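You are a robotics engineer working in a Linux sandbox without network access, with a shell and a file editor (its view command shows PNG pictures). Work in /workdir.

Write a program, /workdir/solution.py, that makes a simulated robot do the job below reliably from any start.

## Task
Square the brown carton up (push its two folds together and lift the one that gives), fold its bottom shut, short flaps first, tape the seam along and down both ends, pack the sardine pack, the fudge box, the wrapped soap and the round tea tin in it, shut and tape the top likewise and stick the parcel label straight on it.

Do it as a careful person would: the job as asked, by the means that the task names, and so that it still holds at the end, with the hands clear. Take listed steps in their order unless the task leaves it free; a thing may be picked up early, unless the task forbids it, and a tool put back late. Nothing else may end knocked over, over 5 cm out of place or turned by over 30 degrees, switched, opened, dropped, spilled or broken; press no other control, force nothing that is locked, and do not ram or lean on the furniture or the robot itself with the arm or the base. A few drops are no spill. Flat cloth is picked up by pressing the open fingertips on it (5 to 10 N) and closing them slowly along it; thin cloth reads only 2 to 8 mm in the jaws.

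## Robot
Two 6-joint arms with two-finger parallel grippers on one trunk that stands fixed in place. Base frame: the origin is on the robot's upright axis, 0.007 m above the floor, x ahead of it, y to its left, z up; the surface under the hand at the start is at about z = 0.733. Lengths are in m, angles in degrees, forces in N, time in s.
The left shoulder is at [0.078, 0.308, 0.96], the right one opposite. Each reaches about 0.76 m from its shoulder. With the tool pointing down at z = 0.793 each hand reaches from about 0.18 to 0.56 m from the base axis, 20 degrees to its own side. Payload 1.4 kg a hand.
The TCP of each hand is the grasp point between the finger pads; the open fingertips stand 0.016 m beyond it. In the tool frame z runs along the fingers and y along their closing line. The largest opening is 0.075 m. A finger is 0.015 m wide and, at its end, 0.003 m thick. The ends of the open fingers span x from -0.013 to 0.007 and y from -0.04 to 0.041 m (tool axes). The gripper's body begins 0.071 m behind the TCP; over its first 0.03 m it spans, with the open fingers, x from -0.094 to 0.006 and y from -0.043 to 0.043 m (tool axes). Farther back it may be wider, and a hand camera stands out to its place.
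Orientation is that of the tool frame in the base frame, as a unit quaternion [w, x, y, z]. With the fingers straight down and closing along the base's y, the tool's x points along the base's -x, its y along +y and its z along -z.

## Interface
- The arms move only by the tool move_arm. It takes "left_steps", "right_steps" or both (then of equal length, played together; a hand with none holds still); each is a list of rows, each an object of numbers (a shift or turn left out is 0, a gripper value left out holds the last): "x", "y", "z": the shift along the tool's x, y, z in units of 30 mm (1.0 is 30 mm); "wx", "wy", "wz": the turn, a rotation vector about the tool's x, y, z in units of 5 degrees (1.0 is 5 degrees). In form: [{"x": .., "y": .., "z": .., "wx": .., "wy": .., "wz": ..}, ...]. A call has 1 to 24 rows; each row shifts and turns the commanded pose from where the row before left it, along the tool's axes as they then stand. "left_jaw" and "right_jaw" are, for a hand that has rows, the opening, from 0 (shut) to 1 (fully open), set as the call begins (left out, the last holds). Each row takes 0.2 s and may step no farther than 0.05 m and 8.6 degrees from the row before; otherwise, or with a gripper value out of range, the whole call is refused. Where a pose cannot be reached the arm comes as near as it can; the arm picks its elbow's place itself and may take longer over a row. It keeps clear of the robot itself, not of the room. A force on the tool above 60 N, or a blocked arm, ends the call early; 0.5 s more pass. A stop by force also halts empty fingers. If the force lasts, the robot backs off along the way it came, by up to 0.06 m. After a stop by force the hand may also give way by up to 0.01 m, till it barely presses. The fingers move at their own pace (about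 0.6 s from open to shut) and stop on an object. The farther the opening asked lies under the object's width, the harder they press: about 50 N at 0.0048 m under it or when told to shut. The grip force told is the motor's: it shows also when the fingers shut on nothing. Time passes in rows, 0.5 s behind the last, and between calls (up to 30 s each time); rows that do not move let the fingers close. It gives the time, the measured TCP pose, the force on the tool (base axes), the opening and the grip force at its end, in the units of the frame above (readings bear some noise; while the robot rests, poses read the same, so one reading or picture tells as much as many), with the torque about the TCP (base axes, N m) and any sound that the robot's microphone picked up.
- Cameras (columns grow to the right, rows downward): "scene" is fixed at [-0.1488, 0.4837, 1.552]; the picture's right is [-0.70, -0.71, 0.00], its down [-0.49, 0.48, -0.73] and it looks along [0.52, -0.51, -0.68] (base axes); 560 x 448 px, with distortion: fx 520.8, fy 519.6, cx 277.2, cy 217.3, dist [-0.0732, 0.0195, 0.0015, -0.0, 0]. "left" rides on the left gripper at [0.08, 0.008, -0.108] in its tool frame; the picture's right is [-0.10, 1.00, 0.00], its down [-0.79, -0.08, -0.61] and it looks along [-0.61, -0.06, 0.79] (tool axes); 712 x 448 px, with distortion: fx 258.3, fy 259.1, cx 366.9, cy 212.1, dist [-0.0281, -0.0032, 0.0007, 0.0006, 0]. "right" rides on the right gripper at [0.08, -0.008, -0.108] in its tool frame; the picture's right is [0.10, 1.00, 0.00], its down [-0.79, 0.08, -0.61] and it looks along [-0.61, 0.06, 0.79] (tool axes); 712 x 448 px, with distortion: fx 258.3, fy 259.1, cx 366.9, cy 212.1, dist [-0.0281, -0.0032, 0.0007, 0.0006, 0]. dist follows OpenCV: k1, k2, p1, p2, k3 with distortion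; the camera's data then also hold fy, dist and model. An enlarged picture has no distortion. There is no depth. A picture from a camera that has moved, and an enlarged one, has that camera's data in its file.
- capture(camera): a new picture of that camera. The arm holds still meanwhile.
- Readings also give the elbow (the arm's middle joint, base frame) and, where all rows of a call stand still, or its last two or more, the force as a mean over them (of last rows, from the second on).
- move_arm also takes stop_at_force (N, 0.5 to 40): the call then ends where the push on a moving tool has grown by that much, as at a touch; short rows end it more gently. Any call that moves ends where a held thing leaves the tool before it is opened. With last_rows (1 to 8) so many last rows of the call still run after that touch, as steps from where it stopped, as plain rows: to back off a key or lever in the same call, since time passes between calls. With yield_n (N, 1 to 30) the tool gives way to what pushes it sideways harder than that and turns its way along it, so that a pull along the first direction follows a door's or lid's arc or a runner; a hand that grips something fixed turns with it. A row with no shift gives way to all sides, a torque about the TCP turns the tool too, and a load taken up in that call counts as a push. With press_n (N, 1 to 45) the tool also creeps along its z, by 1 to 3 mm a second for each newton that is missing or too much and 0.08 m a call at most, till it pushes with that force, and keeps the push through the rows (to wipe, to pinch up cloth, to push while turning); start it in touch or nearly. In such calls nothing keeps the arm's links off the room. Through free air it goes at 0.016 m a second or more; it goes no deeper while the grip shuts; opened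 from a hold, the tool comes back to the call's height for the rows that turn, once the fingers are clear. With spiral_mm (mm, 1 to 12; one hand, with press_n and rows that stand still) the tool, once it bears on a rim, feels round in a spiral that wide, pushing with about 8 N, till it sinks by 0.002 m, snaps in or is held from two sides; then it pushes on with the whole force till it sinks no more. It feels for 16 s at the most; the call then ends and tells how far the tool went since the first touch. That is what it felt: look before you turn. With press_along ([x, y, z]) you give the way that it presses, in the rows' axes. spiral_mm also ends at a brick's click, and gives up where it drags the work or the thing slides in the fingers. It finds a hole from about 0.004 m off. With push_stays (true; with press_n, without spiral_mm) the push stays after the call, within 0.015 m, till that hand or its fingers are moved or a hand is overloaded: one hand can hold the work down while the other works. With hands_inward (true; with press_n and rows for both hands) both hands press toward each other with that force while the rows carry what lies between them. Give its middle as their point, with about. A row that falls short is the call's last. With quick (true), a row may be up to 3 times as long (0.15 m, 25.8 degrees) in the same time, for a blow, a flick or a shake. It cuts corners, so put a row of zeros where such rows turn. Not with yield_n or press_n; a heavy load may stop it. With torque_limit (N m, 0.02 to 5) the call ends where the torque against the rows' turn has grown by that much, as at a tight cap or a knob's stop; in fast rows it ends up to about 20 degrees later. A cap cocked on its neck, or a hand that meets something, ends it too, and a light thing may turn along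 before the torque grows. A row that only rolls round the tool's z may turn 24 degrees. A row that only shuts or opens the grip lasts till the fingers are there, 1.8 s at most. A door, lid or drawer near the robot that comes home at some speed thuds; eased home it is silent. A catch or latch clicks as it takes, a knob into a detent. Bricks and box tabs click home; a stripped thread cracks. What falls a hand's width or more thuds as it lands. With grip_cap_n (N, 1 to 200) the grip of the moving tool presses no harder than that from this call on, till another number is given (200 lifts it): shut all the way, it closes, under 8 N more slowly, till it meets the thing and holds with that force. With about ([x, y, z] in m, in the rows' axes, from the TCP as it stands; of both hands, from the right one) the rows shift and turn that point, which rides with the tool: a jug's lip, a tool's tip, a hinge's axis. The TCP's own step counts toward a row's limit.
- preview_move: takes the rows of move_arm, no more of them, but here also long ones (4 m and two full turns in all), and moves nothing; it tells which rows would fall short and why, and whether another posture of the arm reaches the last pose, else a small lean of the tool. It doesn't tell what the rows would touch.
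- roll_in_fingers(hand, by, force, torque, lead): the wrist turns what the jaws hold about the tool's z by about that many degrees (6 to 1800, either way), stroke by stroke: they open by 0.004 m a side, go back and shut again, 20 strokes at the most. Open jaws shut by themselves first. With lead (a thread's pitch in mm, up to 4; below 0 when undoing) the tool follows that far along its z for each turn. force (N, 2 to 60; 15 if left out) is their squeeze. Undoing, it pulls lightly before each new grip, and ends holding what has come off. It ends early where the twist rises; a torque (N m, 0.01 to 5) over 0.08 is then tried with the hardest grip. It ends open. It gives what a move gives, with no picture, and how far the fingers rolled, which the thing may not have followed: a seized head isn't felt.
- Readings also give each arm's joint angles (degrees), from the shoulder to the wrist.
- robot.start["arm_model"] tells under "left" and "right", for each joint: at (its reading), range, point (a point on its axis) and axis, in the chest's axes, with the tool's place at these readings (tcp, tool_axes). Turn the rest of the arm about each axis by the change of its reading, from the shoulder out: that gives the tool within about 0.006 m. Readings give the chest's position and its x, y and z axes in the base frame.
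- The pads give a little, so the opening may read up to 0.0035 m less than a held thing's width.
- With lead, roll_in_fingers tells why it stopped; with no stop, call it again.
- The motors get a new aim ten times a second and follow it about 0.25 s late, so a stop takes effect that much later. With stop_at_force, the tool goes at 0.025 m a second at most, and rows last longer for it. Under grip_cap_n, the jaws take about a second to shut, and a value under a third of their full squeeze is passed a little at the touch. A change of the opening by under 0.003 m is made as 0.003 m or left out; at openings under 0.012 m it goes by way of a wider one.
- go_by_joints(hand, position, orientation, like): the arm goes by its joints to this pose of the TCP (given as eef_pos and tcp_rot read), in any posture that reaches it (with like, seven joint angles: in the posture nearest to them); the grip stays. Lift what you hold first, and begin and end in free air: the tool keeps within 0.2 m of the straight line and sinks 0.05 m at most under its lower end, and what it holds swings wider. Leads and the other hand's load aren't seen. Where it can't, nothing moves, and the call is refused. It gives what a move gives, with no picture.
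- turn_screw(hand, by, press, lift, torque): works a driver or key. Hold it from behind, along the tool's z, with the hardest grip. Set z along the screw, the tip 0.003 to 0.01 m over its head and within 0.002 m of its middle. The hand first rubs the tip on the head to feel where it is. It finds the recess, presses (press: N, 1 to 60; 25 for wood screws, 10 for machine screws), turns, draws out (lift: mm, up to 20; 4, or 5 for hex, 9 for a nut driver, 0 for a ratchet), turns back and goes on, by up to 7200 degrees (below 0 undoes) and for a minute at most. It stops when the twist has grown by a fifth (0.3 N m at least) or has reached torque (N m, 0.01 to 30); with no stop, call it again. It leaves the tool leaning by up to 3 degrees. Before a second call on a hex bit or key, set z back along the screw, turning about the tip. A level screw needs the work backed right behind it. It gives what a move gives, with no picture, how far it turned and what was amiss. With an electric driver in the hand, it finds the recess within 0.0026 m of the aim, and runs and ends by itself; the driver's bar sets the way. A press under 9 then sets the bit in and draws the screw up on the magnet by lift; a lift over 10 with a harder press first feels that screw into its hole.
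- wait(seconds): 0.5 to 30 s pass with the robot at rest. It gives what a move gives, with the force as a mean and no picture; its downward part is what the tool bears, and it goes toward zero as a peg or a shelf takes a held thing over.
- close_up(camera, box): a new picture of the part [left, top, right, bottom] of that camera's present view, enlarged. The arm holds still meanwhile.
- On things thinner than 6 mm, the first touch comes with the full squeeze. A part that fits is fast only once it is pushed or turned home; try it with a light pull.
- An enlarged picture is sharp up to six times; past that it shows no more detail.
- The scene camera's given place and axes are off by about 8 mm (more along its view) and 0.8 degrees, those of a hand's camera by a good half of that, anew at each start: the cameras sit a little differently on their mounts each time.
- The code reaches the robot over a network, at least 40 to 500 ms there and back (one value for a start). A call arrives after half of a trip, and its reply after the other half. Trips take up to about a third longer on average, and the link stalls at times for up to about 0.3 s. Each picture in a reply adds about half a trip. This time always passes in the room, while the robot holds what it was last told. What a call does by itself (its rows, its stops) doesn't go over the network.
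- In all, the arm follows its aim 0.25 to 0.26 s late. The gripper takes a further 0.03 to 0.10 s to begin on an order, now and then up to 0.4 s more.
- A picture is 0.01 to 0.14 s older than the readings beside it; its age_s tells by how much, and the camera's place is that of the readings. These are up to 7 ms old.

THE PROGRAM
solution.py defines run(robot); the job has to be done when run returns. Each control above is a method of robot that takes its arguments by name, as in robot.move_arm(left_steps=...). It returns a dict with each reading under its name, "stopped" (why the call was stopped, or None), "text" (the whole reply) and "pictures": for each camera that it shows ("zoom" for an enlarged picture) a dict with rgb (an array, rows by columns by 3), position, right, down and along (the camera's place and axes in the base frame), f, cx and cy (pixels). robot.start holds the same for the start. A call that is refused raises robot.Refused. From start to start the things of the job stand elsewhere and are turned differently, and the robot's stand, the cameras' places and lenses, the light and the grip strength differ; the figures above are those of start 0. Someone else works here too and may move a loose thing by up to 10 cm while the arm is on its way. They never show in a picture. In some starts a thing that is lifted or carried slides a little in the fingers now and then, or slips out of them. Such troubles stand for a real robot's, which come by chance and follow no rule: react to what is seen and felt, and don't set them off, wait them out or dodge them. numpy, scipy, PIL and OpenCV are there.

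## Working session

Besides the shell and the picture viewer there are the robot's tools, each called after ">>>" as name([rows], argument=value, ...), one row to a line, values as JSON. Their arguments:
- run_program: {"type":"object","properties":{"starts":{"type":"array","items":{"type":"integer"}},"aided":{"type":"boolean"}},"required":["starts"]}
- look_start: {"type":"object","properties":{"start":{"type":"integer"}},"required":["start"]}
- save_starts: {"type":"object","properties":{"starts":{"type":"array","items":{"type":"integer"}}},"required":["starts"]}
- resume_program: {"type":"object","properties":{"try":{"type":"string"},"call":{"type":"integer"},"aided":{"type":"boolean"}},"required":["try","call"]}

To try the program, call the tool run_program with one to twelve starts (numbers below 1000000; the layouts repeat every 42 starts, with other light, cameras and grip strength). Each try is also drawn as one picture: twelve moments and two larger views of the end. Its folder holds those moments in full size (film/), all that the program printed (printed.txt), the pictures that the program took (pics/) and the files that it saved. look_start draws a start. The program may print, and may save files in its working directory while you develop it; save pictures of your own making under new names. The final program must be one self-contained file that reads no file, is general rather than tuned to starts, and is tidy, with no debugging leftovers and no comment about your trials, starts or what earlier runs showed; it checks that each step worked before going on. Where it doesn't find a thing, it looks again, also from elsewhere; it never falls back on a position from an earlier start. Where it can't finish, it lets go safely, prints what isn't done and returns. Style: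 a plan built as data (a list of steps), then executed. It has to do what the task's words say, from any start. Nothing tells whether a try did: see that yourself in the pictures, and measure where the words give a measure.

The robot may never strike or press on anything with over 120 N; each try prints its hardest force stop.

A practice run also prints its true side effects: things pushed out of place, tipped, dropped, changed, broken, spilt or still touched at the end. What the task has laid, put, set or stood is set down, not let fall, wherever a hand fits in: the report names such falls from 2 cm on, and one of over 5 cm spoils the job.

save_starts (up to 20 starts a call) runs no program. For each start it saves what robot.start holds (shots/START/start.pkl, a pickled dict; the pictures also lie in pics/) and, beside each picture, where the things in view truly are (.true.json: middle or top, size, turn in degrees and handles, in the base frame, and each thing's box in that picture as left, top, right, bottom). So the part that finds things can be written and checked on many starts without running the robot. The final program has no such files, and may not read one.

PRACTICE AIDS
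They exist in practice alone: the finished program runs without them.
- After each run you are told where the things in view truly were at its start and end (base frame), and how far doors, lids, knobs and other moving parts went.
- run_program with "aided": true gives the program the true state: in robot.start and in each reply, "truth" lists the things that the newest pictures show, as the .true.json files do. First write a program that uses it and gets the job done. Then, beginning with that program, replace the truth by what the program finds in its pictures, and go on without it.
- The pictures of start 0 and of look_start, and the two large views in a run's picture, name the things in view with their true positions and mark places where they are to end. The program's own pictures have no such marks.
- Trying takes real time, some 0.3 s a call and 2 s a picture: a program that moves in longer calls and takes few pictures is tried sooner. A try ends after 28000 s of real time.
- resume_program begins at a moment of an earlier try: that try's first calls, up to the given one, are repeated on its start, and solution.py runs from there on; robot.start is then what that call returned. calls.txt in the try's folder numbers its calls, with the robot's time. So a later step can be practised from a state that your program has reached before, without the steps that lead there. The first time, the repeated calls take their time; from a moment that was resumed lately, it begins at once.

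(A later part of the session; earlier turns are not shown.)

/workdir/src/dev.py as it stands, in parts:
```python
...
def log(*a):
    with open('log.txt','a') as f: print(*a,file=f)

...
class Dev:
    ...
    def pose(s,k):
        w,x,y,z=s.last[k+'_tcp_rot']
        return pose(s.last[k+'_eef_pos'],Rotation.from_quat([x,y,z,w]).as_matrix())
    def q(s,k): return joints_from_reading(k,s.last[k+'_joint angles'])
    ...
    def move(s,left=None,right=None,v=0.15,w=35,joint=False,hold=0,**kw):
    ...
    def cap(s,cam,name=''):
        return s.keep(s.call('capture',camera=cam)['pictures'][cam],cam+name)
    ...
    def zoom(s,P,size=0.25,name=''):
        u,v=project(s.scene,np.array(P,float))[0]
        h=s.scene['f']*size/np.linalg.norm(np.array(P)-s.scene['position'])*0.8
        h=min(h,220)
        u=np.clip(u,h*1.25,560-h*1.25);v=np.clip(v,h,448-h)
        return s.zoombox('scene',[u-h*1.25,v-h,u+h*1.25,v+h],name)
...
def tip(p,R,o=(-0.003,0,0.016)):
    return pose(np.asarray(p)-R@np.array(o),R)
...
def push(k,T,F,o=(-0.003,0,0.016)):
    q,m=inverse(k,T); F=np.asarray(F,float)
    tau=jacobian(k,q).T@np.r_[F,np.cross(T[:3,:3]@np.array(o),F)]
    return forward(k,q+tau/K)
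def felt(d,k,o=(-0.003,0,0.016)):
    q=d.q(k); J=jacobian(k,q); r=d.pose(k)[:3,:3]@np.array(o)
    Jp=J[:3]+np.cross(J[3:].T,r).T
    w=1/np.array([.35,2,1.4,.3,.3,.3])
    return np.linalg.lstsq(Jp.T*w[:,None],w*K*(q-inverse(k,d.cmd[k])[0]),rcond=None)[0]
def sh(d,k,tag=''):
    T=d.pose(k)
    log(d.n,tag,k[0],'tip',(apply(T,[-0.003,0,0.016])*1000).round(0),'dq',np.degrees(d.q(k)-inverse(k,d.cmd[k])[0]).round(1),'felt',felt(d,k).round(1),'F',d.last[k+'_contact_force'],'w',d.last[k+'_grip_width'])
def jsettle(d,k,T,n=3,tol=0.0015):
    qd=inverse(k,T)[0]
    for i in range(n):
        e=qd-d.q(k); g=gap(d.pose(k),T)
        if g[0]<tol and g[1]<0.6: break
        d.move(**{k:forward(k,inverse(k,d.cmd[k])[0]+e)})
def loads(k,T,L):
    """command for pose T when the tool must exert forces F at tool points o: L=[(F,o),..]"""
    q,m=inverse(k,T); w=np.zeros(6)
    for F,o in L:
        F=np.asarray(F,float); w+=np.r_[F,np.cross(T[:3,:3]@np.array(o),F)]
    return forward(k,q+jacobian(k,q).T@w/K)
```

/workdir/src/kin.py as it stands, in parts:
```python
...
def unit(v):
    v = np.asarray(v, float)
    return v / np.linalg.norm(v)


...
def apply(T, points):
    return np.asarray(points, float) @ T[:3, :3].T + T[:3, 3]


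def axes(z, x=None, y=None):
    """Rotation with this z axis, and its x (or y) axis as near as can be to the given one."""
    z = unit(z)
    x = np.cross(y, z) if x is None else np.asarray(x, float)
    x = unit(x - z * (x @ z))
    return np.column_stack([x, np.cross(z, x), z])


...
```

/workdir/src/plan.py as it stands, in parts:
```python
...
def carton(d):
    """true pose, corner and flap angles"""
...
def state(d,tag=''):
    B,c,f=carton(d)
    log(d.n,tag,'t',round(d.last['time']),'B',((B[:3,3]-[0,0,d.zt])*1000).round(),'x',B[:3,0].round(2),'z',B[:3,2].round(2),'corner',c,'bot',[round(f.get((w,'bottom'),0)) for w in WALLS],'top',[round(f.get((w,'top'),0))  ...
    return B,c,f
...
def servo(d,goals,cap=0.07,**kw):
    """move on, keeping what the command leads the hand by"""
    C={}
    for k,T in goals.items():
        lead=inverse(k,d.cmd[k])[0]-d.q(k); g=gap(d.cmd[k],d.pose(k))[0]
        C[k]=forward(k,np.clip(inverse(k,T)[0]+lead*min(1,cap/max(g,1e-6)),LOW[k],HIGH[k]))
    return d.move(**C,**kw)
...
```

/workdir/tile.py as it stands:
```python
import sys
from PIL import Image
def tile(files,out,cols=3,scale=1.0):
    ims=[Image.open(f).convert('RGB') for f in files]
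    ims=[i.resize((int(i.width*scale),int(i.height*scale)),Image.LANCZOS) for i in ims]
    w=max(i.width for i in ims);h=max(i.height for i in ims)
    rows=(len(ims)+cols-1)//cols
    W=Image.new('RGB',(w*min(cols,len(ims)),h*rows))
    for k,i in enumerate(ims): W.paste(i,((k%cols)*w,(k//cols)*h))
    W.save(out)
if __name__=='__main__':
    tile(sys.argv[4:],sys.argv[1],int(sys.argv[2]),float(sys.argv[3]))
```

```bash
cd /workdir && cat L.sh dry.py && ./L.sh 2 1.3; ls runs/034_start9 runs/034_start9/film; cat runs/009_start9/solution.py; cat runs/023_start9/solution.py runs/024_start9/solution.py; cat runs/028_start9/solution.py
```

```text
#!/bin/bash
# show log of the last run and tile its shots: L.sh cols scale pattern
R=$(ls -d /workdir/runs/* | sort -V | tail -1); echo $R; cat $R/log.txt 2>/dev/null | cut -c1-${W:-260}; tail -5 $R/printed.txt 2>/dev/null| cut -c1-300
rm -f /workdir/v/a.png; F=$(ls $R/s[0-9]*${3}*.png 2>/dev/null | sort -V)
[ -n "$F" ] && python3 /workdir/tile.py /workdir/v/a.png ${1:-3} ${2:-1} $F && echo $F | sed "s#$R/##g"
"""dry-run solution.py against an ideal robot: only reach is checked"""
import sys,os,pickle,json; sys.path.insert(0,'/workdir/src'); sys.path.insert(0,'/workdir')
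import dev; from dev import *
st=pickle.load(open(f'/workdir/shots/{sys.argv[1]}/start.pkl','rb'))
st['truth']=[t for c in ('scene','left','right') for t in json.load(open(f'/workdir/shots/{sys.argv[1]}/pics/000_{c}.true.json'))['things']]
class Fake: start=st
os.makedirs('/tmp/dry',exist_ok=True); os.chdir('/tmp/dry'); open('log.txt','w')
oi=Dev.__init__
def init(s,robot,state=None):
    if state: robot.start={}
    oi(s,robot,state)
Dev.__init__=init
def call(s,name,**k):
    s.n+=1
    for h in SIDES:
        T=s.cmd[h]; x,y,z,w=Rotation.from_matrix(T[:3,:3]).as_quat(); q=np.degrees(inverse(h,T)[0]); g=-SIGN[h]
        s.last[h+'_eef_pos']=T[:3,3]; s.last[h+'_tcp_rot']=[w,x,y,z]; s.last[h+'_joint angles']=[g*q[0],q[1],0,q[2]+90,q[3],90-g*q[4],g*q[5]]
    return dict(stopped=None,text='',pictures=dict(st['pictures'],zoom=st['pictures']['scene']))
Dev.call=call; Dev.save=lambda s:0; Dev.keep=lambda s,p,n:p
import solution; solution.run(Fake())
print('dry:',[l.strip() for l in open('log.txt') if 'REACH' in l])
/workdir/runs/034_start9
111  t 225 B [ 406. -106.  137.] x [-0.34  0.94  0.  ] z [ 0.  0. -1.] corner 88.9 bot [88, 24, 87, 52] top [1, 4, 0, 0]
   fold right ('front', 'bottom') 0.17 [24. 29. 35.] [0. 0. 0.] z [ 0.13  0.57 -0.81] x [-0.93 -0.21 -0.29] off -0.07 back [3. 3.] [  2.   7.   8.  64.  35. -13.]
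113  t 229 B [ 406. -106.  137.] x [-0.34  0.94  0.  ] z [ 0.  0. -1.] corner 88.9 bot [90, 24, 90, 90] top [1, 4, 0, 0]
   fold left ('back', 'bottom') 0.15 [29. 40. 46. 51. 56. 61. 63.] [0. 0. 0. 0. 0. 0. 0.] z [ 0.28 -0.67 -0.69] x [-0.17  0.67 -0.72] off 0.03 back [4. 5. 5. 5. 5. 5.] [-34.  31. -22.  40. -24.  31.]
116  t 235 B [ 407. -105.  137.] x [-0.34  0.94  0.  ] z [ 0.  0. -1.] corner 88.9 bot [90, 27, 90, 90] top [1, 4, 0, -1]
116  l tip [467. -53. 973.] dq [ 0.5  2.8 -2.7  3.3 -0.6  0.3] felt [-1.3  2.6  1.1] F [10.4, -5.2, 2.8] w 0.0
117  t 236 B [ 405. -106.  137.] x [-0.34  0.94 -0.  ] z [ 0. -0. -1.] corner 88.9 bot [90, 30, 90, 90] top [1, 4, 0, 0]
117  l tip [460. -57. 979.] dq [ 1.2  3.  -2.5  0.5  1.3  1.6] felt [ 2.2  2.1 -0.1] F [11.7, -3.3, 1.0] w 0.0
118  t 237 B [ 399. -108.  137.] x [-0.34  0.94 -0.  ] z [ 0. -0. -1.] corner 88.9 bot [90, 38, 90, 90] top [1, 4, 0, 4]
118  l tip [448. -62. 976.] dq [ 1.9  2.3 -2.8 -1.8  3.1  1.9] felt [4.1 2.7 1. ] F [14.7, -2.9, 2.1] w 0.0
119  t 238 B [ 396. -109.  137.] x [-0.34  0.94 -0.  ] z [ 0.  0. -1.] corner 88.9 bot [90, 47, 90, 90] top [1, 4, 0, 6]
119  l tip [439. -65. 971.] dq [ 2.4  0.6 -3.2 -3.   3.9  2.1] felt [3.6 5.1 4.7] F [12.4, 0.3, 5.9] w 0.0
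120  t 239 B [ 396. -109.  137.] x [-0.34  0.94 -0.  ] z [ 0.  0. -1.] corner 88.9 bot [90, 62, 90, 90] top [1, 4, 0, 6]
120  l tip [433. -68. 961.] dq [ 2.1 -1.7 -3.4 -2.   3.3  1.5] felt [0.2 7.6 9. ] F [6.7, 3.2, 8.7] w 0.0
121  t 240 B [ 396. -109.  137.] x [-0.34  0.94 -0.  ] z [ 0.  0. -1.] corner 88.9 bot [90, 69, 90, 90] top [1, 4, 0, 6]
121  l tip [431. -68. 956.] dq [ 1.6 -3.1 -3.2 -1.2  2.6  0.8] felt [-2.2  8.5 11.1] F [1.8, 5.7, 9.1] w 0.0
123  t 247 B [ 385. -114.  137.] x [-0.46  0.89  0.  ] z [ 0.  0. -1.] corner 89.4 bot [88, 40, 87, 53] top [1, 4, 0, 2]
(np.float64(0.0011863164750337744), np.int64(2), array([44., 64.]), array([0., 0.]), array([[-48.,  17.,  -8.,  42.,  -9.,  11.],
       [-48.,  18.,   9.,  24.,  -9.,  11.]]))
130  t 253 B [ 361. -117.  138.] x [-0.52  0.86 -0.  ] z [ 0.06  0.03 -1.  ] corner 92.1 bot [90, 87, 89, 52] top [1, 4, 0, 16]
131  t 255 B [ 359. -117.  136.] x [-0.54  0.84  0.  ] z [ 0.01  0.01 -1.  ] corner 91.7 bot [90, 90, 90, 53] top [1, 4, 0, 12]
131  l tip [368. -67. 937.] dq [  0.1  -5.2  -3.8 -10.7   0.    1.2] felt [-0.1  0.7 14.9] F [-2.1, 2.9, 13.5] w 0.0745
(array([-0.7118,  1.0718, -0.3957,  0.7934,  0.3346,  1.871 ]), np.float64(10.802311974025578))
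142  r tip [ 467. -565.  893.] dq [ 0.8  3.4  2.5 -2.5 -5.9  1.3] felt [  4.5  -0.2 -14.6] F [0.0, 0.6, -7.7] w 0.022
142  t 271 B [ 359. -117.  136.] x [-0.54  0.84 -0.  ] z [ 0.01  0.   -1.  ] corner 91.7 bot [90, 90, 90, 53] top [1, 4, 0, 12]
s124_zscene.png s132_zscene.png
runs/034_start9:
calls.txt
film
film.png
log.txt
pics
printed.txt
s124_zscene.pkl
s124_zscene.png
s132_zscene.pkl
s132_zscene.png
solution.py
st111.pkl
st112.pkl
st113.pkl
st114.pkl
st115.pkl
st116.pkl
st117.pkl
st118.pkl
st119.pkl
st120.pkl
st121.pkl
st123.pkl
st124.pkl
st125.pkl
st126.pkl
st127.pkl
st128.pkl
st129.pkl
st130.pkl
st131.pkl
st132.pkl
st133.pkl
st134.pkl
st135.pkl
st136.pkl
st137.pkl
st138.pkl
st139.pkl
st140.pkl
st141.pkl
st142.pkl

runs/034_start9/film:
00_172s.png
01_181s.png
02_181s.png
03_192s.png
04_222s.png
05_222s.png
06_234s.png
07_234s.png
08_247s.png
09_261s.png
10_261s.png
11_271s.png
import sys; sys.path.insert(0,'/workdir/src')
from dev import *
def run(robot):
    d=Dev(robot,'006_start9/st9.pkl'); C=d.C; ey=C[:3,1]
    def hand(k,y,z,tilt):
        return C@tip([0,y,z],rot(X,-SIGN[k]*tilt)@axes(-Z,-X))
    L=hand('left',0.122,0.003,30); R=hand('right',-0.292,0.004,25)
    d.move(left=push('left',L,-6*ey-5*Z),right=push('right',R,4*ey-3*Z),v=0.07); sh(d,'left'); sh(d,'right')
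    for f in (20,28,34,40,46):
        d.move(left=push('left',L,-0.6*f*ey-0.45*f*Z),right=push('right',hand('right',-0.290,0.008,25),f*ey+2*Z),v=0.07,hold=1); sh(d,'left',f); sh(d,'right'); d.angles()
        if d.T['left wall']['now']>6: break
    def arc(a,f,fl,r=0.168):
        t=math.radians(a)
        R=hand('right',-0.122-r*math.cos(t),-0.005+r*math.sin(t),25+min(a,90)*0.15)
        u=C[:3,:3]@unit([0,0.24+r*math.cos(t),-r*math.sin(t)])
        d.move(left=push('left',hand('left',0.122,0.003,30+max(0,a-80)*0.6),-fl*ey-(3+0.5*fl)*Z),right=push('right',R,f*u+2*Z),v=0.06); sh(d,'right',a); d.angles()
    for a,f,fl in ((12,24,14),(25,16,8),(40,11,5),(60,9,4),(75,8,3),(90,8,3)):
        if a>d.T['left wall']['now']: arc(a,f,fl)
    d.zoom(apply(C,[0,-0.0,0.05]),0.28)
    if d.T['left wall']['now']<60: return
    for a in (85,75,65,55): arc(a,0,2)
    d.zoom(apply(C,[0,-0.0,0.05]),0.28)
    for a in (75,90,105,120): arc(a,8,2)
    d.zoom(apply(C,[0,-0.0,0.05]),0.28)
    for a in (110,95,80,65): arc(a,0,2)
    d.zoom(apply(C,[0,-0.0,0.05]),0.28)
    d.call('wait',seconds=10); d.angles(); d.save()
import sys; sys.path.insert(0,'/workdir/src')
from plan import *
def run(robot):
    d=Dev(robot,'009_start9/st30.pkl'); d.zt=zt=0.74
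    B,c,f=state(d); W=things(d)+[(pose([0.74,-0.1,0.87]),(0.097,0.21,0.13))]
    d.move(left=d.by('left',[-0.02,0.09,0.07])); B,c,f=state(d)
    F0=carton_plates(B,c)['front'][0]; ex=unit(B[:3,0]*[1,1,0]); base=np.r_[F0[:2,3],zt+0.004]
    def top(a,u=0.0): return base+ex*(u-0.17*np.cos(np.radians(a)))+Z*(0.004+0.17*np.sin(np.radians(a)))
    def tube(a): return plates(pose((top(a)+base)/2,axes(np.cross(ex,Z),ex)),a)
    R=choose(d,'left',[top(c),top(150)],W,[tube(c),tube(150)],prefer=(1+ANY_TURN[:,2,2])**2*3)
    go(d,'left',tip(top(c)+0.03*Z,R),W,plates(B,c,f)); state(d)
    d.move(left=push('left',tip(top(c),R),-7*Z),v=0.06); state(d)
    d.move(right=d.by('right',[0,-0.12,0.04])); state(d,'right off')
    now=c
    for goal in (140,150,158,165):
        d.move(left=[push('left',tip(top(a),R),-7*Z+ex*(2 if a<120 else 0)) for a in np.linspace(now,goal,6)[:-1]]+[push('left',tip(top(goal),R),-4*Z)],v=0.08); state(d,goal); sh(d,'left')
        d.move(left=[tip(top(a),R) for a in np.linspace(goal,100,5)]+[tip(top(95)+0.03*Z,R)],v=0.08); B,now,f=state(d,'free')
        d.call('wait',seconds=5); B,now,f=state(d,'free'); d.save()
        if now>86: break
        F0=carton_plates(B,now)['front'][0]; ex=unit(B[:3,0]*[1,1,0]); base=np.r_[F0[:2,3],zt+0.004]
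        d.move(left=tip(top(now)+0.02*Z,R))
    d.zoom(B[:3,3],0.3)
import sys; sys.path.insert(0,'/workdir/src')
from plan import *
def run(robot):
    d=Dev(robot,'023_start9/st35.pkl'); d.zt=zt=0.74
    B,c,f=state(d); R=axes([0.35,-0.5,-0.8],[-0.74,0.55,-0.38])
    def top(a,u=0.0): return base+ex*(u-0.17*np.cos(np.radians(a)))+Z*(0.004+0.17*np.sin(np.radians(a)))
    for t in (8,30):
        F0=carton_plates(B,c)['front'][0]; ex=unit(B[:3,0]*[1,1,0]); base=np.r_[F0[:2,3],zt+0.004]
        if c<130:
            d.move(left=tip(top(c)+0.02*Z,R))
            d.move(left=[push('left',tip(top(a),R),-7*Z+ex*2) for a in np.linspace(c,138,6)],v=0.08); state(d)
        d.call('wait',seconds=t)
        d.move(left=[tip(top(a),R) for a in np.linspace(135,100,5)]+[tip(top(95)+0.03*Z,R)],v=0.08); B,c,f=state(d,'free')
        for i in range(2): d.call('wait',seconds=5); B,c,f=state(d,'free'); d.save()
        if c>86: break
    d.zoom(B[:3,3],0.3)
import sys; sys.path.insert(0,'/workdir/src')
from plan import *
def run(robot):
    d=Dev(robot,'027_start9/st42.pkl'); zt=d.zt; W=d.W
    B,c,f=state(d); g=d.T['blue tape gun']
    G=pose(g['centre'],rot(Z,g['yaw']))@pose([0.1405,-0.0495,0])
    for tau in (0,15,30,45): log(tau,np.degrees(inverse('right',G@pose([-0.195,0.031,-0.006],rot(Y,-tau)@axes(-Z,X)))[0]).round())
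    GT=d.GT=pose([-0.195,0.031,-0.006],axes(-Z,X)); T=G@GT@pose(R=rot(Z,-10)); log(inverse('right',T))
    go(d,'right',pose(0.08*Z)@T,W+things(d),plates(B,c,f),jaw=0.7); jsettle(d,'right',pose(0.07*Z)@T)
    d.move(right=d.by('right',[0,0,-0.065]),v=0.06); jsettle(d,'right',T); d.jaw('right',0,4)
    RO=inv(GT)[:3,3]; COM=apply(inv(GT),[-0.115,0.045,0])
    d.move(right=loads('right',pose(0.08*Z)@T,[(4*Z,COM)]),v=0.1); sh(d,'right')
    L=rigid(d,'left',[B],wall_grips('left'),W,[plates(B)],opening=0.06)
    go(d,'left',B@pose(0.07*X+0.02*Y)@L,W,plates(B,c,f),jaw=0.8); d.move(left=B@pose(0.01*X)@L); jsettle(d,'left',B@pose(0.003*X)@L); state(d)
    def at(z,out,n,F=0): return loads('right',B@pose([-0.124-0.013-out,0,z],axes(Y,X)@rot(Z,-n))@GT,[(4*Z,COM),(F*B[:3,0],RO)])
    def mv(z,out,n,F=0,**k):
        d.move(right=at(z,out,n,F),left=push('left',B@L,-F*B[:3,0]),v=0.08,**k); log((z,out,n,F),'roller',(apply(inv(B)@d.pose('right'),RO)*1000).round(),felt(d,'right',RO).round(1)); state(d)
    def look():
        p=d.cap('right'); u,v=project(p,apply(d.pose('right'),RO))[0]; d.zoombox('right',[u-110,max(0,v-70),u+110,max(0,v-70)+140])
    d.move(right=loads('right',pose([0.40,-0.5,zt+0.11],rot(Z,60)@axes(-Z,X)),[(4*Z,COM)]))
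    mv(-0.02,0.05,-20); mv(-0.02,0.01,-20); mv(-0.02,0,-20,7); mv(0.03,0,-20,7); mv(0.03,0.03,-20); d.zoom(apply(B,[-.13,0,0]),0.15); d.cap('right')
    mv(0.03,0.06,-20); d.zoom(apply(B,[-.13,0,0]),0.15)
```

View /workdir/v/a.png

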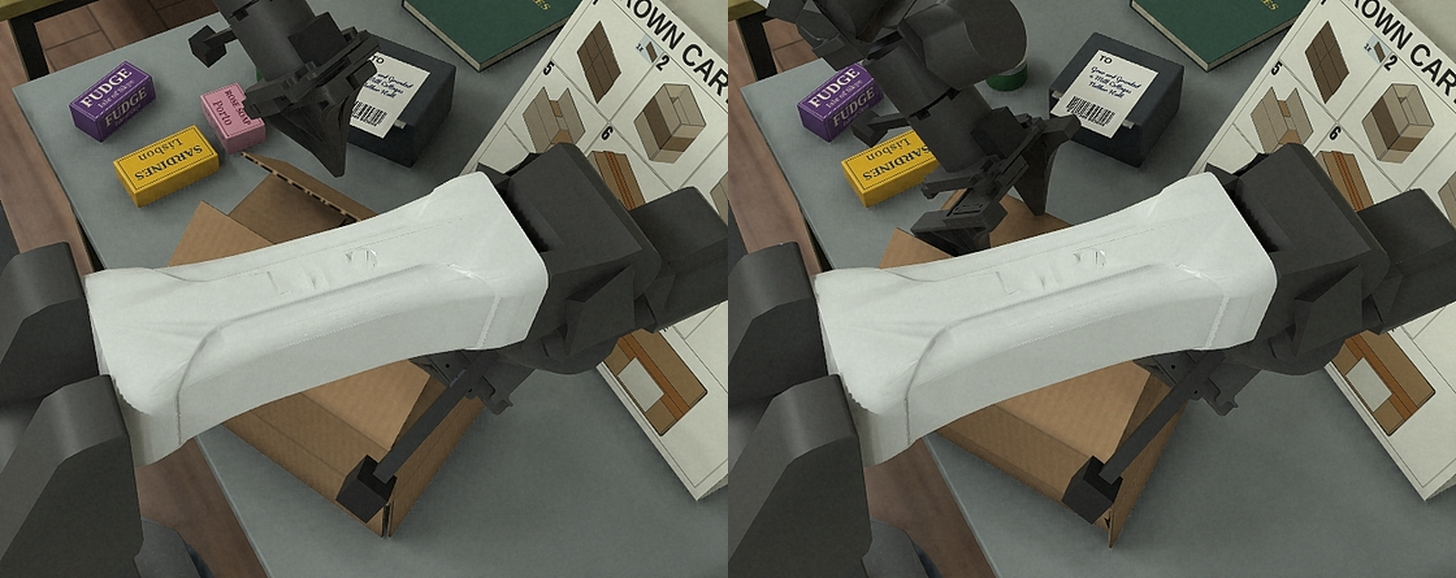

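View /workdir/start0/pics/000_scene.png

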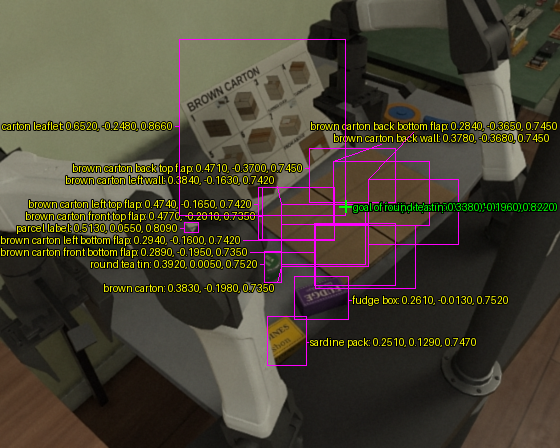

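```bash
cd /workdir && cat > solution.py <<'E'
import sys; sys.path.insert(0,'/workdir/src')
from plan import *
def run(robot):
    d=Dev(robot,'034_start9/st142.pkl'); zt=d.zt; W=d.W; P=[0.39,-0.15,0.9]; e='bottom'
    B,c,f=state(d); R=B[:3,:3]@(carton(Dev(robot,'034_start9/st123.pkl'))[0][:3,:3].T)@d.H[:3,:3]
    R=axes(d.H[:3,2]-B[:3,1]*(B[:3,1]@d.H[:3,2]),y=B[:3,1]*np.sign(B[:3,1]@d.H[:3,1]))
    d.move(left=pose(0.08*Z)@d.H); B,c,f=state(d)
    H=d.H=tip(apply(B,[0.06,0,-0.0545]),R)
    d.move(left=pose(0.075*Z)@H); jsettle(d,'left',pose(0.065*Z)@H); servo(d,{'left':pose(0.03*Z)@H}); state(d); servo(d,{'left':H}); state(d)
    d.move(left=push('left',H,-16*Z)); B,c,f=state(d); sh(d,'left')
    GT=d.GT; RO=inv(GT)[:3,3]; COM=apply(inv(GT),[-0.115,0.045,0]); t=B[:3,0]; l=np.cross(Z,t); top=apply(B,[0,0,-0.0545])
    def at(s,h,al,F=(0,0)): return loads('right',pose(top+s*t+h*Z,rot(l,-al)@axes(l,-Z))@GT,[(4*Z,COM),(F[0]*t+F[1]*Z,RO)])
    def mv(s,h,al,F=(0,0),**k):
        d.move(right=at(s,h,al,F),v=0.08,**k); p=apply(d.pose('right'),RO)-top; log((s,h,al,F),'roller',(np.array([p@t,p@l,p[2]])*1000).round(),felt(d,'right',RO).round(1),np.degrees(d.q('right')).round()); state(d)
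    d.move(right=pose(0.15*Z)@d.cmd['right']); d.move(right=at(-0.22,0.05,10),joint=True)
    mv(-0.18,-0.02,10); mv(-0.16,-0.05,10); d.zoom(P,0.3); d.cap('left'); d.cap('right'); log(d.T['blue tape gun'])
E
python3 dry.py 9; cat /tmp/dry/log.txt | cut -c1-200
```

```text
dry: ['OUT OF REACH 148 right -21.1 [-45.  50. -76. 109.  24. 103.]', 'OUT OF REACH 149 right -18.4 [-23.  12. -21.  39.  55. -18.]']
142  t 271 B [ 359. -117.  136.] x [-0.54  0.84 -0.  ] z [ 0.01  0.   -1.  ] corner 91.7 bot [90, 90, 90, 53] top [1, 4, 0, 12]
143  t 271 B [ 359. -117.  136.] x [-0.54  0.84 -0.  ] z [ 0.01  0.   -1.  ] corner 91.7 bot [90, 90, 90, 53] top [1, 4, 0, 12]
146  t 271 B [ 359. -117.  136.] x [-0.54  0.84 -0.  ] z [ 0.01  0.   -1.  ] corner 91.7 bot [90, 90, 90, 53] top [1, 4, 0, 12]
147  t 271 B [ 359. -117.  136.] x [-0.54  0.84 -0.  ] z [ 0.01  0.   -1.  ] corner 91.7 bot [90, 90, 90, 53] top [1, 4, 0, 12]
148  t 271 B [ 359. -117.  136.] x [-0.54  0.84 -0.  ] z [ 0.01  0.   -1.  ] corner 91.7 bot [90, 90, 90, 53] top [1, 4, 0, 12]
148  l tip [278.   0. 853.] dq [-0.  0. -0.  0.  0.  0.] felt [-0. -0.  0.] F [0.4, 2.9, 14.8] w 0.0745
  OUT OF REACH 148 right -21.1 [-45.  50. -76. 109.  24. 103.]
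  OUT OF REACH 149 right -18.4 [-23.  12. -21.  39.  55. -18.]
(-0.18, -0.02, 10, (0, 0)) roller [-193.  -16.    1.] [-0. -0.  0.] [-19.   1.   9.  17.  52. -15.]
152  t 271 B [ 359. -117.  136.] x [-0.54  0.84 -0.  ] z [ 0.01  0.   -1.  ] corner 91.7 bot [90, 90, 90, 53] top [1, 4, 0, 12]
(-0.16, -0.05, 10, (0, 0)) roller [-174.  -17.  -28.] [ 0.  0. -0.] [-17.  -3.  19.   9.  50. -13.]
153  t 271 B [ 359. -117.  136.] x [-0.54  0.84 -0.  ] z [ 0.01  0.   -1.  ] corner 91.7 bot [90, 90, 90, 53] top [1, 4, 0, 12]
{'name': 'blue tape gun', 'centre': [0.499, -0.517, 0.91], 'size': [0.307, 0.125, 0.058], 'yaw': 33.0, 'tilt': 3, 'foot_top_z': [0.874, 0.947], 'handles': [[0.43, -0.583, 0.913]], 'n': 142}
```

>>> resume_program(try="034_start9", call=142, aided=true)

```text
start 9: the program crashed; ended at 280 s after 8 calls; force stops 0; side effects: gift carton back bottom is still touched; gift carton front bottom is still touched; gift gun is still touched; picture: runs/035_start9/film.png
truly, at the start (base frame, m): brown carton middle [0.442, -0.023, 0.742], turned -98.0 degrees; sardine pack middle [0.343, 0.222, 0.754], turned -174.0 degrees; brown carton inside top [0.398, -0.016, 0.829], turned -98.0 degrees; fudge box middle [0.32, 0.341, 0.76], turned 26.0 degrees; wrapped soap middle [0.438, 0.256, 0.755], turned -89.0 degrees; round tea tin middle [0.519, 0.308, 0.76], turned -158.0 degrees; parcel label middle [0.58, 0.167, 0.815], turned -56.0 degrees; brown carton front bottom flap middle [0.349, -0.01, 0.742], turned to 0.0 degrees (shut 90.0, open 0.0); brown carton left bottom flap middle [0.358, 0.025, 0.749], turned to 0.0 degrees (shut 90.0, open 0.0); brown carton back bottom flap middle [0.325, -0.178, 0.752], turned to 0.0 degrees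 (shut 90.0, open 0.0); brown carton right bottom flap middle [0.324, -0.213, 0.745], turned to -0.0 degrees (shut 90.0, open 0.0); brown carton left wall middle [0.447, 0.012, 0.749], turned to 2.0 degrees (shut 90.0, open 0.0); brown carton back wall middle [0.418, -0.191, 0.752], turned to 178.0 degrees (shut 90.0, open 0.0); brown carton right wall middle [0.413, -0.226, 0.745], turned to 2.0 degrees (shut 90.0, open 0.0); label feeder middle [0.601, 0.181, 0.778], turned -56.0 degrees; brown carton front top flap middle [0.535, -0.036, 0.742], turned to 0.0 degrees (shut 90.0, open 0.0)
truly, at the end (base frame, m): brown carton middle [0.292, -0.158, 0.877], turned -45.0 degrees; brown carton inside top [0.353, -0.097, 0.921], turned -45.0 degrees; wrapped soap middle [0.438, 0.256, 0.755], turned -89.0 degrees; round tea tin middle [0.519, 0.308, 0.76], turned -158.0 degrees; parcel label middle [0.58, 0.167, 0.815], turned -56.0 degrees; brown carton left bottom flap middle [0.297, -0.042, 0.923], turned to 90.0 degrees (shut 90.0, open 0.0); blue tape gun middle [0.497, -0.515, 0.911], turned 34.0 degrees; brown carton left wall middle [0.267, -0.011, 0.877], turned to 89.6 degrees (shut 90.0, open 0.0); brown carton front bottom flap middle [0.322, -0.128, 0.929], turned to 87.8 degrees (shut 90.0, open 0.0); brown carton back bottom flap middle [0.384, -0.066, 0.927], turned to 90.3 degrees (shut 90.0, open 0.0); brown carton back wall middle [0.415, -0.036, 0.876], turned to 90.4 degrees (shut 90.0, open 0.0); brown carton right bottom flap middle [0.409, -0.152, 0.923], turned to 90.0 degrees (shut 90.0, open 0.0); brown carton front top flap middle [0.293, -0.157, 0.783], turned to 3.2 degrees (shut 90.0, open 0.0); brown carton back top flap middle [0.411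, -0.039, 0.783], turned to 6.4 degrees (shut 90.0, open 0.0); brown carton right wall middle [0.44, -0.183, 0.877], turned to 89.6 degrees (shut 90.0, open 0.0); brown carton right top flap middle [0.44, -0.183, 0.787], turned to -0.1 degrees (shut 90.0, open 0.0)
truly, parts that move: brown carton front bottom flap turns from 90 (shut) to 0 (open) degrees: 0 at the start, 0 to 90.3 on the way, 87.8 at the end; brown carton left bottom flap turns from 90 (shut) to 0 (open) degrees: 0 at the start, 0 to 90 on the way, 90 at the end; brown carton back bottom flap turns from 90 (shut) to 0 (open) degrees: 0 at the start, 0 to 90.3 on the way, 90.3 at the end; brown carton right bottom flap turns from 90 (shut) to 0 (open) degrees: -0 at the start, -0 to 90 on the way, 90 at the end; brown carton left wall turns from 90 (shut) to 0 (open) degrees: 2 at the start, 2 to 92.1 on the way, 89.6 at the end; brown carton back wall turns from 90 (shut) to 0 (open) degrees: 178 at the start, 87.9 to 178 on the way, 90.4 at the end; brown carton right wall turns from 90 (shut) to 0 (open) degrees: 2 at the start, 2 to 92.1 on the way, 89.6 at the end; brown carton front top flap turns from 90 (shut) to 0 (open) degrees: 0 at the start, -0.9 to 15.9 on the way, 3.2 at the end
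Traceback (most recent call last):
  File "solution.py", line 15, in run
    d.move(right=pose(0.15*Z)@d.cmd['right']); d.move(right=at(-0.22,0.05,10),joint=True)
    ~~~~~~^^^^^^^^^^^^^^^^^^^^^^^^^^^^^^^^^^^
  File "/workdir/src/dev.py", line 88, in move
    return s.rows(paths,**kw)
           ~~~~~~^^^^^^^^^^^^
  File "/workdir/src/dev.py", line 54, in rows
    if m<-3 and type(s.r).__name__!='Fake': raise SystemError('reach')
                                            ^^^^^^^^^^^^^^^^^^^^^^^^^^
SystemError: reach
```

```bash
cd /workdir && W=600 ./L.sh 2 1.2
```

```text
/workdir/runs/035_start9
142  t 271 B [ 359. -116.  136.] x [-0.54  0.84 -0.  ] z [ 0.01  0.   -1.  ] corner 91.7 bot [90, 90, 90, 53] top [1, 4, 0, 12]
143  t 273 B [350. -98. 137.] x [-0.71  0.71 -0.  ] z [ 0. -0. -1.] corner 90.7 bot [88, 53, 88, 53] top [1, 4, 0, 12]
148  t 278 B [350. -98. 137.] x [-0.71  0.7  -0.  ] z [ 0. -0. -1.] corner 90.5 bot [88, 54, 88, 58] top [1, 4, 0, 5]
149  t 278 B [353. -97. 136.] x [-0.71  0.7   0.  ] z [-0. -0. -1.] corner 90.0 bot [89, 79, 89, 76] top [1, 6, 0, 3]
150  t 280 B [353. -97. 136.] x [-0.71  0.7   0.  ] z [-0. -0. -1.] corner 89.6 bot [90, 90, 90, 88] top [1, 6, 0, 3]
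150  l tip [303. -62. 939.] dq [ -0.4  -5.4  -4.7 -12.4  -1.2   0.2] felt [-1.8  0.5 18. ] F [-1.3, 1.8, 15.9] w 0.0738
  OUT OF REACH 150 right -21.1 [-45.  50. -76. 109.  24. 103.]
           ~~~~~~^^^^^^^^^^^^
  File "/workdir/src/dev.py", line 54, in rows
    if m<-3 and type(s.r).__name__!='Fake': raise SystemError('reach')
                                            ^^^^^^^^^^^^^^^^^^^^^^^^^^
SystemError: reach
```

View /workdir/v/a.png

```text
The path /workdir/v/a.png does not exist. Please provide a valid path.
```

```bash
cd /workdir && cat > src/tp.py <<'E'
from plan import *
class Taper:
    def __init__(s,d,B=None,end=-1):
        s.d=d; B=carton(d)[0] if B is None else B; s.GT=d.GT; s.RO=inv(s.GT)[:3,3]; s.COM=apply(inv(s.GT),[-0.115,0.045,0])
        s.t=unit(B[:3,0]*[1,1,0]); s.l=np.cross(Z,s.t); s.top=apply(B,[0,0,0.0545*end]); s.off=np.zeros(3)
    def at(s,u,h,al,F=(0,0)): return loads('right',pose(s.top+s.off+u*s.t+h*Z,rot(s.l,-al)@axes(s.l,-Z))@s.GT,[(4*Z,s.COM),(F[0]*s.t+F[1]*Z,s.RO)])
    def mv(s,u,h,al,F=(0,0),v=0.08,**k):
        d=s.d; d.move(right=s.at(u,h,al,F),v=v,**k); s.tell((u,h,al,F))
    def tell(s,tag):
        d=s.d; p=apply(d.pose('right'),s.RO)-s.top; G=d.pose('right')@inv(s.GT); f=felt(d,'right',s.RO); A=np.array([s.t,s.l,Z])
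        g=d.T['blue tape gun']; e=np.array(g['centre'])-apply(G,[-.1405,.0495,0]); e2=np.array(g.get('handles',[[0,0,0]])[0])-apply(G,[-.234,.0326,0])
        log(tag,'roller',(A@p*1000).round(),'al',round(math.degrees(math.atan2(G[:3,0]@s.t,-G[2,0]))),'F',(A@f).round(1),'q',np.degrees(d.q('right')).round(),'dc',(A@e*1000).round(),'dh',(A@e2*1000).round()); state(d)
E
cat > solution.py <<'E'
import sys; sys.path.insert(0,'/workdir/src')
from tp import *
def run(robot):
    d=Dev(robot,'035_start9/st150.pkl'); zt=d.zt; W=d.W; P=[0.41,-0.17,0.9]; g=Taper(d); mv=g.mv
    d.move(right=g.at(-0.26,0.05,10),joint=True)
    mv(-0.18,-0.02,10); mv(-0.16,-0.05,10); d.zoom(P,0.3); d.cap('left'); d.cap('right'); log(d.T['blue tape gun'])
    mv(-0.135,-0.055,10,(4,0)); mv(-0.135,-0.03,10,(4,0)); mv(-0.135,-0.005,10,(4,0)); mv(-0.131,0.009,5,(3,-3)); mv(-0.12,0.013,0,(0,-7)); mv(-0.08,0.013,0,(0,-7)); d.zoom(P,0.2); mv(-0.03,0.013,0,(0,-7)); d.zoom(P,0.2); d.cap('left'); d.cap('right')
E
python3 dry.py 9; cat /tmp/dry/log.txt | cut -c1-200 | grep roller
```

```text
dry: []
(-0.18, -0.02, 10, (0, 0)) roller [-192.  -14.    1.] al 6 F [-0.  0.  0.] q [-12.  12.  -5.  24.  57. -20.] dc [-140.  203. -155.] dh [-143.  293. -246.]
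(-0.16, -0.05, 10, (0, 0)) roller [-173.  -15.  -29.] al 6 F [ 0. -0. -0.] q [-10.   8.   7.  15.  55. -18.] dc [-158.  204. -125.] dh [-162.  294. -216.]
(-0.135, -0.055, 10, (4, 0)) roller [-76.   1. -33.] al 18 F [ 0.  0. -0.] q [ -7.   3.  14.  17.  58. -11.] dc [-229.  199. -105.] dh [-213.  293. -196.]
(-0.135, -0.03, 10, (4, 0)) roller [-76.   1.  -7.] al 18 F [ 0.  0. -0.] q [ -7.   3.   9.  22.  58. -11.] dc [-229.  198. -131.] dh [-213.  292. -222.]
(-0.135, -0.005, 10, (4, 0)) roller [-76.   2.  19.] al 18 F [0. 0. 0.] q [ -7.   3.   3.  28.  58. -11.] dc [-230.  198. -156.] dh [-214.  292. -248.]
(-0.131, 0.009, 5, (3, -3)) roller [-89.   4.  14.] al 11 F [-0.  0.  0.] q [ -4.  -1.   4.  29.  51. -15.] dc [-232.  196. -163.] dh [-228.  291. -255.]
(-0.12, 0.013, 0, (0, -7)) roller [-121.   12.   -2.] al 0 F [0. 0. 0.] q [ -0.  -6.  10.  26.  41. -21.] dc [-225.  190. -158.] dh [-239.  290. -248.]
(-0.08, 0.013, 0, (0, -7)) roller [-80.  13.  -3.] al 0 F [0. 0. 0.] q [  6. -12.  15.  25.  36. -17.] dc [-265.  189. -157.] dh [-279.  290. -247.]
(-0.03, 0.013, 0, (0, -7)) roller [-31.  16.  -5.] al 0 F [ 0. -0. -0.] q [ 15. -18.  21.  24.  28. -13.] dc [-316.  188. -155.] dh [-330.  289. -246.]
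```

>>> resume_program(try="035_start9", call=150, aided=true)

```text
start 9: the program ran to its end; ended at 301 s after 18 calls; force stops 0; side effects: gift carton back bottom is still touched; gift carton front bottom is still touched; gift gun is still touched; picture: runs/036_start9/film.png
truly, at the start (base frame, m): brown carton middle [0.442, -0.023, 0.742], turned -98.0 degrees; sardine pack middle [0.343, 0.222, 0.754], turned -174.0 degrees; brown carton inside top [0.398, -0.016, 0.829], turned -98.0 degrees; fudge box middle [0.32, 0.341, 0.76], turned 26.0 degrees; wrapped soap middle [0.438, 0.256, 0.755], turned -89.0 degrees; round tea tin middle [0.519, 0.308, 0.76], turned -158.0 degrees; parcel label middle [0.58, 0.167, 0.815], turned -56.0 degrees; brown carton front bottom flap middle [0.349, -0.01, 0.742], turned to 0.0 degrees (shut 90.0, open 0.0); brown carton left bottom flap middle [0.358, 0.025, 0.749], turned to 0.0 degrees (shut 90.0, open 0.0); brown carton back bottom flap middle [0.325, -0.178, 0.752], turned to 0.0 degrees (shut 90.0, open 0.0); brown carton right bottom flap middle [0.324, -0.213, 0.745], turned to -0.0 degrees (shut 90.0, open 0.0); brown carton left wall middle [0.447, 0.012, 0.749], turned to 2.0 degrees (shut 90.0, open 0.0); brown carton back wall middle [0.418, -0.191, 0.752], turned to 178.0 degrees (shut 90.0, open 0.0); brown carton right wall middle [0.413, -0.226, 0.745], turned to 2.0 degrees (shut 90.0, open 0.0); label feeder middle [0.601, 0.181, 0.778], turned -56.0 degrees; brown carton front top flap middle [0.535, -0.036, 0.742], turned to 0.0 degrees (shut 90.0, open 0.0)
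truly, at the end (base frame, m): brown carton middle [0.287, -0.151, 0.88], turned -45.0 degrees; brown carton inside top [0.346, -0.088, 0.925], turned -45.0 degrees; fudge box middle [0.32, 0.341, 0.76], turned 26.0 degrees; wrapped soap middle [0.438, 0.256, 0.755], turned -89.0 degrees; round tea tin middle [0.519, 0.308, 0.76], turned -158.0 degrees; parcel label middle [0.58, 0.167, 0.815], turned -56.0 degrees; brown carton left bottom flap middle [0.291, -0.033, 0.923], turned to 90.0 degrees (shut 90.0, open 0.0); blue tape gun middle [0.446, -0.209, 1.061], turned -78.0 degrees; brown carton front bottom flap middle [0.315, -0.119, 0.933], turned to 86.5 degrees (shut 90.0, open 0.0); brown carton left wall middle [0.263, -0.003, 0.874], turned to 89.5 degrees (shut 90.0, open 0.0); brown carton back bottom flap middle [0.378, -0.058, 0.932], turned to 90.3 degrees (shut 90.0, open 0.0); brown carton back wall middle [0.411, -0.029, 0.882], turned to 90.5 degrees (shut 90.0, open 0.0); brown carton right bottom flap middle [0.403, -0.144, 0.932], turned to 90.0 degrees (shut 90.0, open 0.0); brown carton left top flap middle [0.268, -0.006, 0.785], turned to 0.8 degrees (shut 90.0, open 0.0); brown carton front top flap middle [0.292, -0.153, 0.786], turned to 0.3 degrees (shut 90.0, open 0.0); brown carton right wall middle [0.435, -0.176, 0.887], turned to 89.5 degrees (shut 90.0, open 0.0)
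truly, parts that move: brown carton front bottom flap turns from 90 (shut) to 0 (open) degrees: 0 at the start, 0 to 88.2 on the way, 86.5 at the end; brown carton left bottom flap turns from 90 (shut) to 0 (open) degrees: 0 at the start, 0 to 90 on the way, 90 at the end; brown carton back bottom flap turns from 90 (shut) to 0 (open) degrees: 0 at the start, 0 to 90.3 on the way, 90.3 at the end; brown carton right bottom flap turns from 90 (shut) to 0 (open) degrees: -0 at the start, -0 to 90 on the way, 90 at the end; brown carton left wall turns from 90 (shut) to 0 (open) degrees: 2 at the start, 2 to 91.7 on the way, 89.5 at the end; brown carton back wall turns from 90 (shut) to 0 (open) degrees: 178 at the start, 88.3 to 178 on the way, 90.5 at the end; brown carton right wall turns from 90 (shut) to 0 (open) degrees: 2 at the start, 2 to 91.7 on the way, 89.5 at the end; brown carton front top flap turns from 90 (shut) to 0 (open) degrees: 0 at the start, 0 to 12.2 on the way, 0.3 at the end
```

```bash
cd /workdir && W=600 ./L.sh 3 1
```

```text
/workdir/runs/036_start9
(-0.18, -0.02, 10, (0, 0)) roller [-180.    3.  -37.] al 11 F [ 1.1  0.3 -5.9] q [-11.  16.  -5.  29.  55. -22.] dc [-2.  4. -1.] dh [-3.  1. -1.]
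153  t 289 B [353. -97. 137.] x [-0.71  0.7  -0.  ] z [-0. -0. -1.] corner 89.5 bot [90, 90, 90, 88] top [1, 6, 0, 3]
(-0.16, -0.05, 10, (0, 0)) roller [-159.    5.  -68.] al 12 F [ 0.9  1.1 -5.4] q [-10.  12.   7.  20.  54. -20.] dc [-2.  4. -1.] dh [-2.  2. -1.]
154  t 290 B [354. -97. 136.] x [-0.71  0.7   0.  ] z [-0. -0. -1.] corner 89.5 bot [90, 90, 90, 88] top [1, 6, 0, 3]
{'name': 'blue tape gun', 'centre': [0.522, -0.268, 0.993], 'size': [0.307, 0.125, 0.058], 'yaw': 151.0, 'tilt': 87, 'foot_top_z': [0.828, 1.157], 'handles': [[0.527, -0.265, 1.088]], 'n': 157}
(-0.135, -0.055, 10, (4, 0)) roller [-133.    2.  -68.] al 12 F [-3.4  1.2 -4.1] q [ -8.   7.  14.  15.  52. -17.] dc [-4.  5. -1.] dh [-4.  2. -1.]
158  t 292 B [354. -97. 137.] x [-0.71  0.7   0.  ] z [-0. -0. -1.] corner 89.5 bot [90, 90, 90, 88] top [1, 6, 0, 3]
(-0.135, -0.03, 10, (4, 0)) roller [-134.    0.  -55.] al 11 F [-3.2 -1.9 -7.9] q [ -7.   7.  11.  17.  52. -17.] dc [-4.  5. -1.] dh [-4.  2. -1.]
159  t 294 B [354. -97. 137.] x [-0.71  0.7   0.  ] z [-0. -0. -1.] corner 89.5 bot [90, 90, 90, 88] top [1, 6, 0, 3]
  call 160 move_arm None ['heard: rip']
(-0.135, -0.005, 10, (4, 0)) roller [-133.    1.  -28.] al 11 F [-3.1 -1.7 -7.9] q [ -7.   7.   5.  23.  52. -17.] dc [-4.  5. -2.] dh [-4.  2. -1.]
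160  t 295 B [353. -97. 136.] x [-0.71  0.7   0.  ] z [-0. -0. -1.] corner 89.5 bot [90, 90, 90, 88] top [1, 6, 0, 3]
(-0.131, 0.009, 5, (3, -3)) roller [-134.   -1.  -13.] al 6 F [-2.7 -1.6 -4.6] q [ -4.   2.   5.  25.  47. -18.] dc [-3.  4. -1.] dh [-3.  2. -1.]
161  t 296 B [353. -96. 136.] x [-0.71  0.7   0.  ] z [-0. -0. -1.] corner 89.5 bot [90, 90, 90, 88] top [1, 6, 0, 3]
(-0.12, 0.013, 0, (0, -7)) roller [-135.   14.  -25.] al 1 F [-1.3 -1.7 -5. ] q [ -0.  -2.  10.  25.  39. -22.] dc [-1.  5. -1.] dh [-1.  2. -2.]
162  t 297 B [353. -96. 136.] x [-0.71  0.7   0.  ] z [-0.  0. -1.] corner 89.5 bot [90, 90, 90, 88] top [1, 6, 0, 3]
(-0.08, 0.013, 0, (0, -7)) roller [-133.   20.  -26.] al -5 F [-4.7 -1.4 -6.9] q [  5.  -9.  16.  23.  30. -23.] dc [-3.  6. -2.] dh [-2.  2. -2.]
163  t 298 B [353. -96. 137.] x [-0.71  0.7  -0.01] z [ 0.01 -0.   -1.  ] corner 89.5 bot [90, 90, 90, 88] top [1, 6, 0, 2]
(-0.03, 0.013, 0, (0, -7)) roller [-121.   18.  -15.] al -12 F [-8.4 -1.7 -6.8] q [ 13. -16.  21.  20.  20. -23.] dc [-4.  7. -1.] dh [-3.  2. -3.]
165  t 300 B [349. -90. 141.] x [-0.7   0.71 -0.05] z [ 0.05 -0.03 -1.  ] corner 89.5 bot [90, 90, 90, 87] top [1, 6, 0, 0]
s155_zscene.png s156_left.png s157_right.png s164_zscene.png s166_zscene.png s167_left.png s168_right.png
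```

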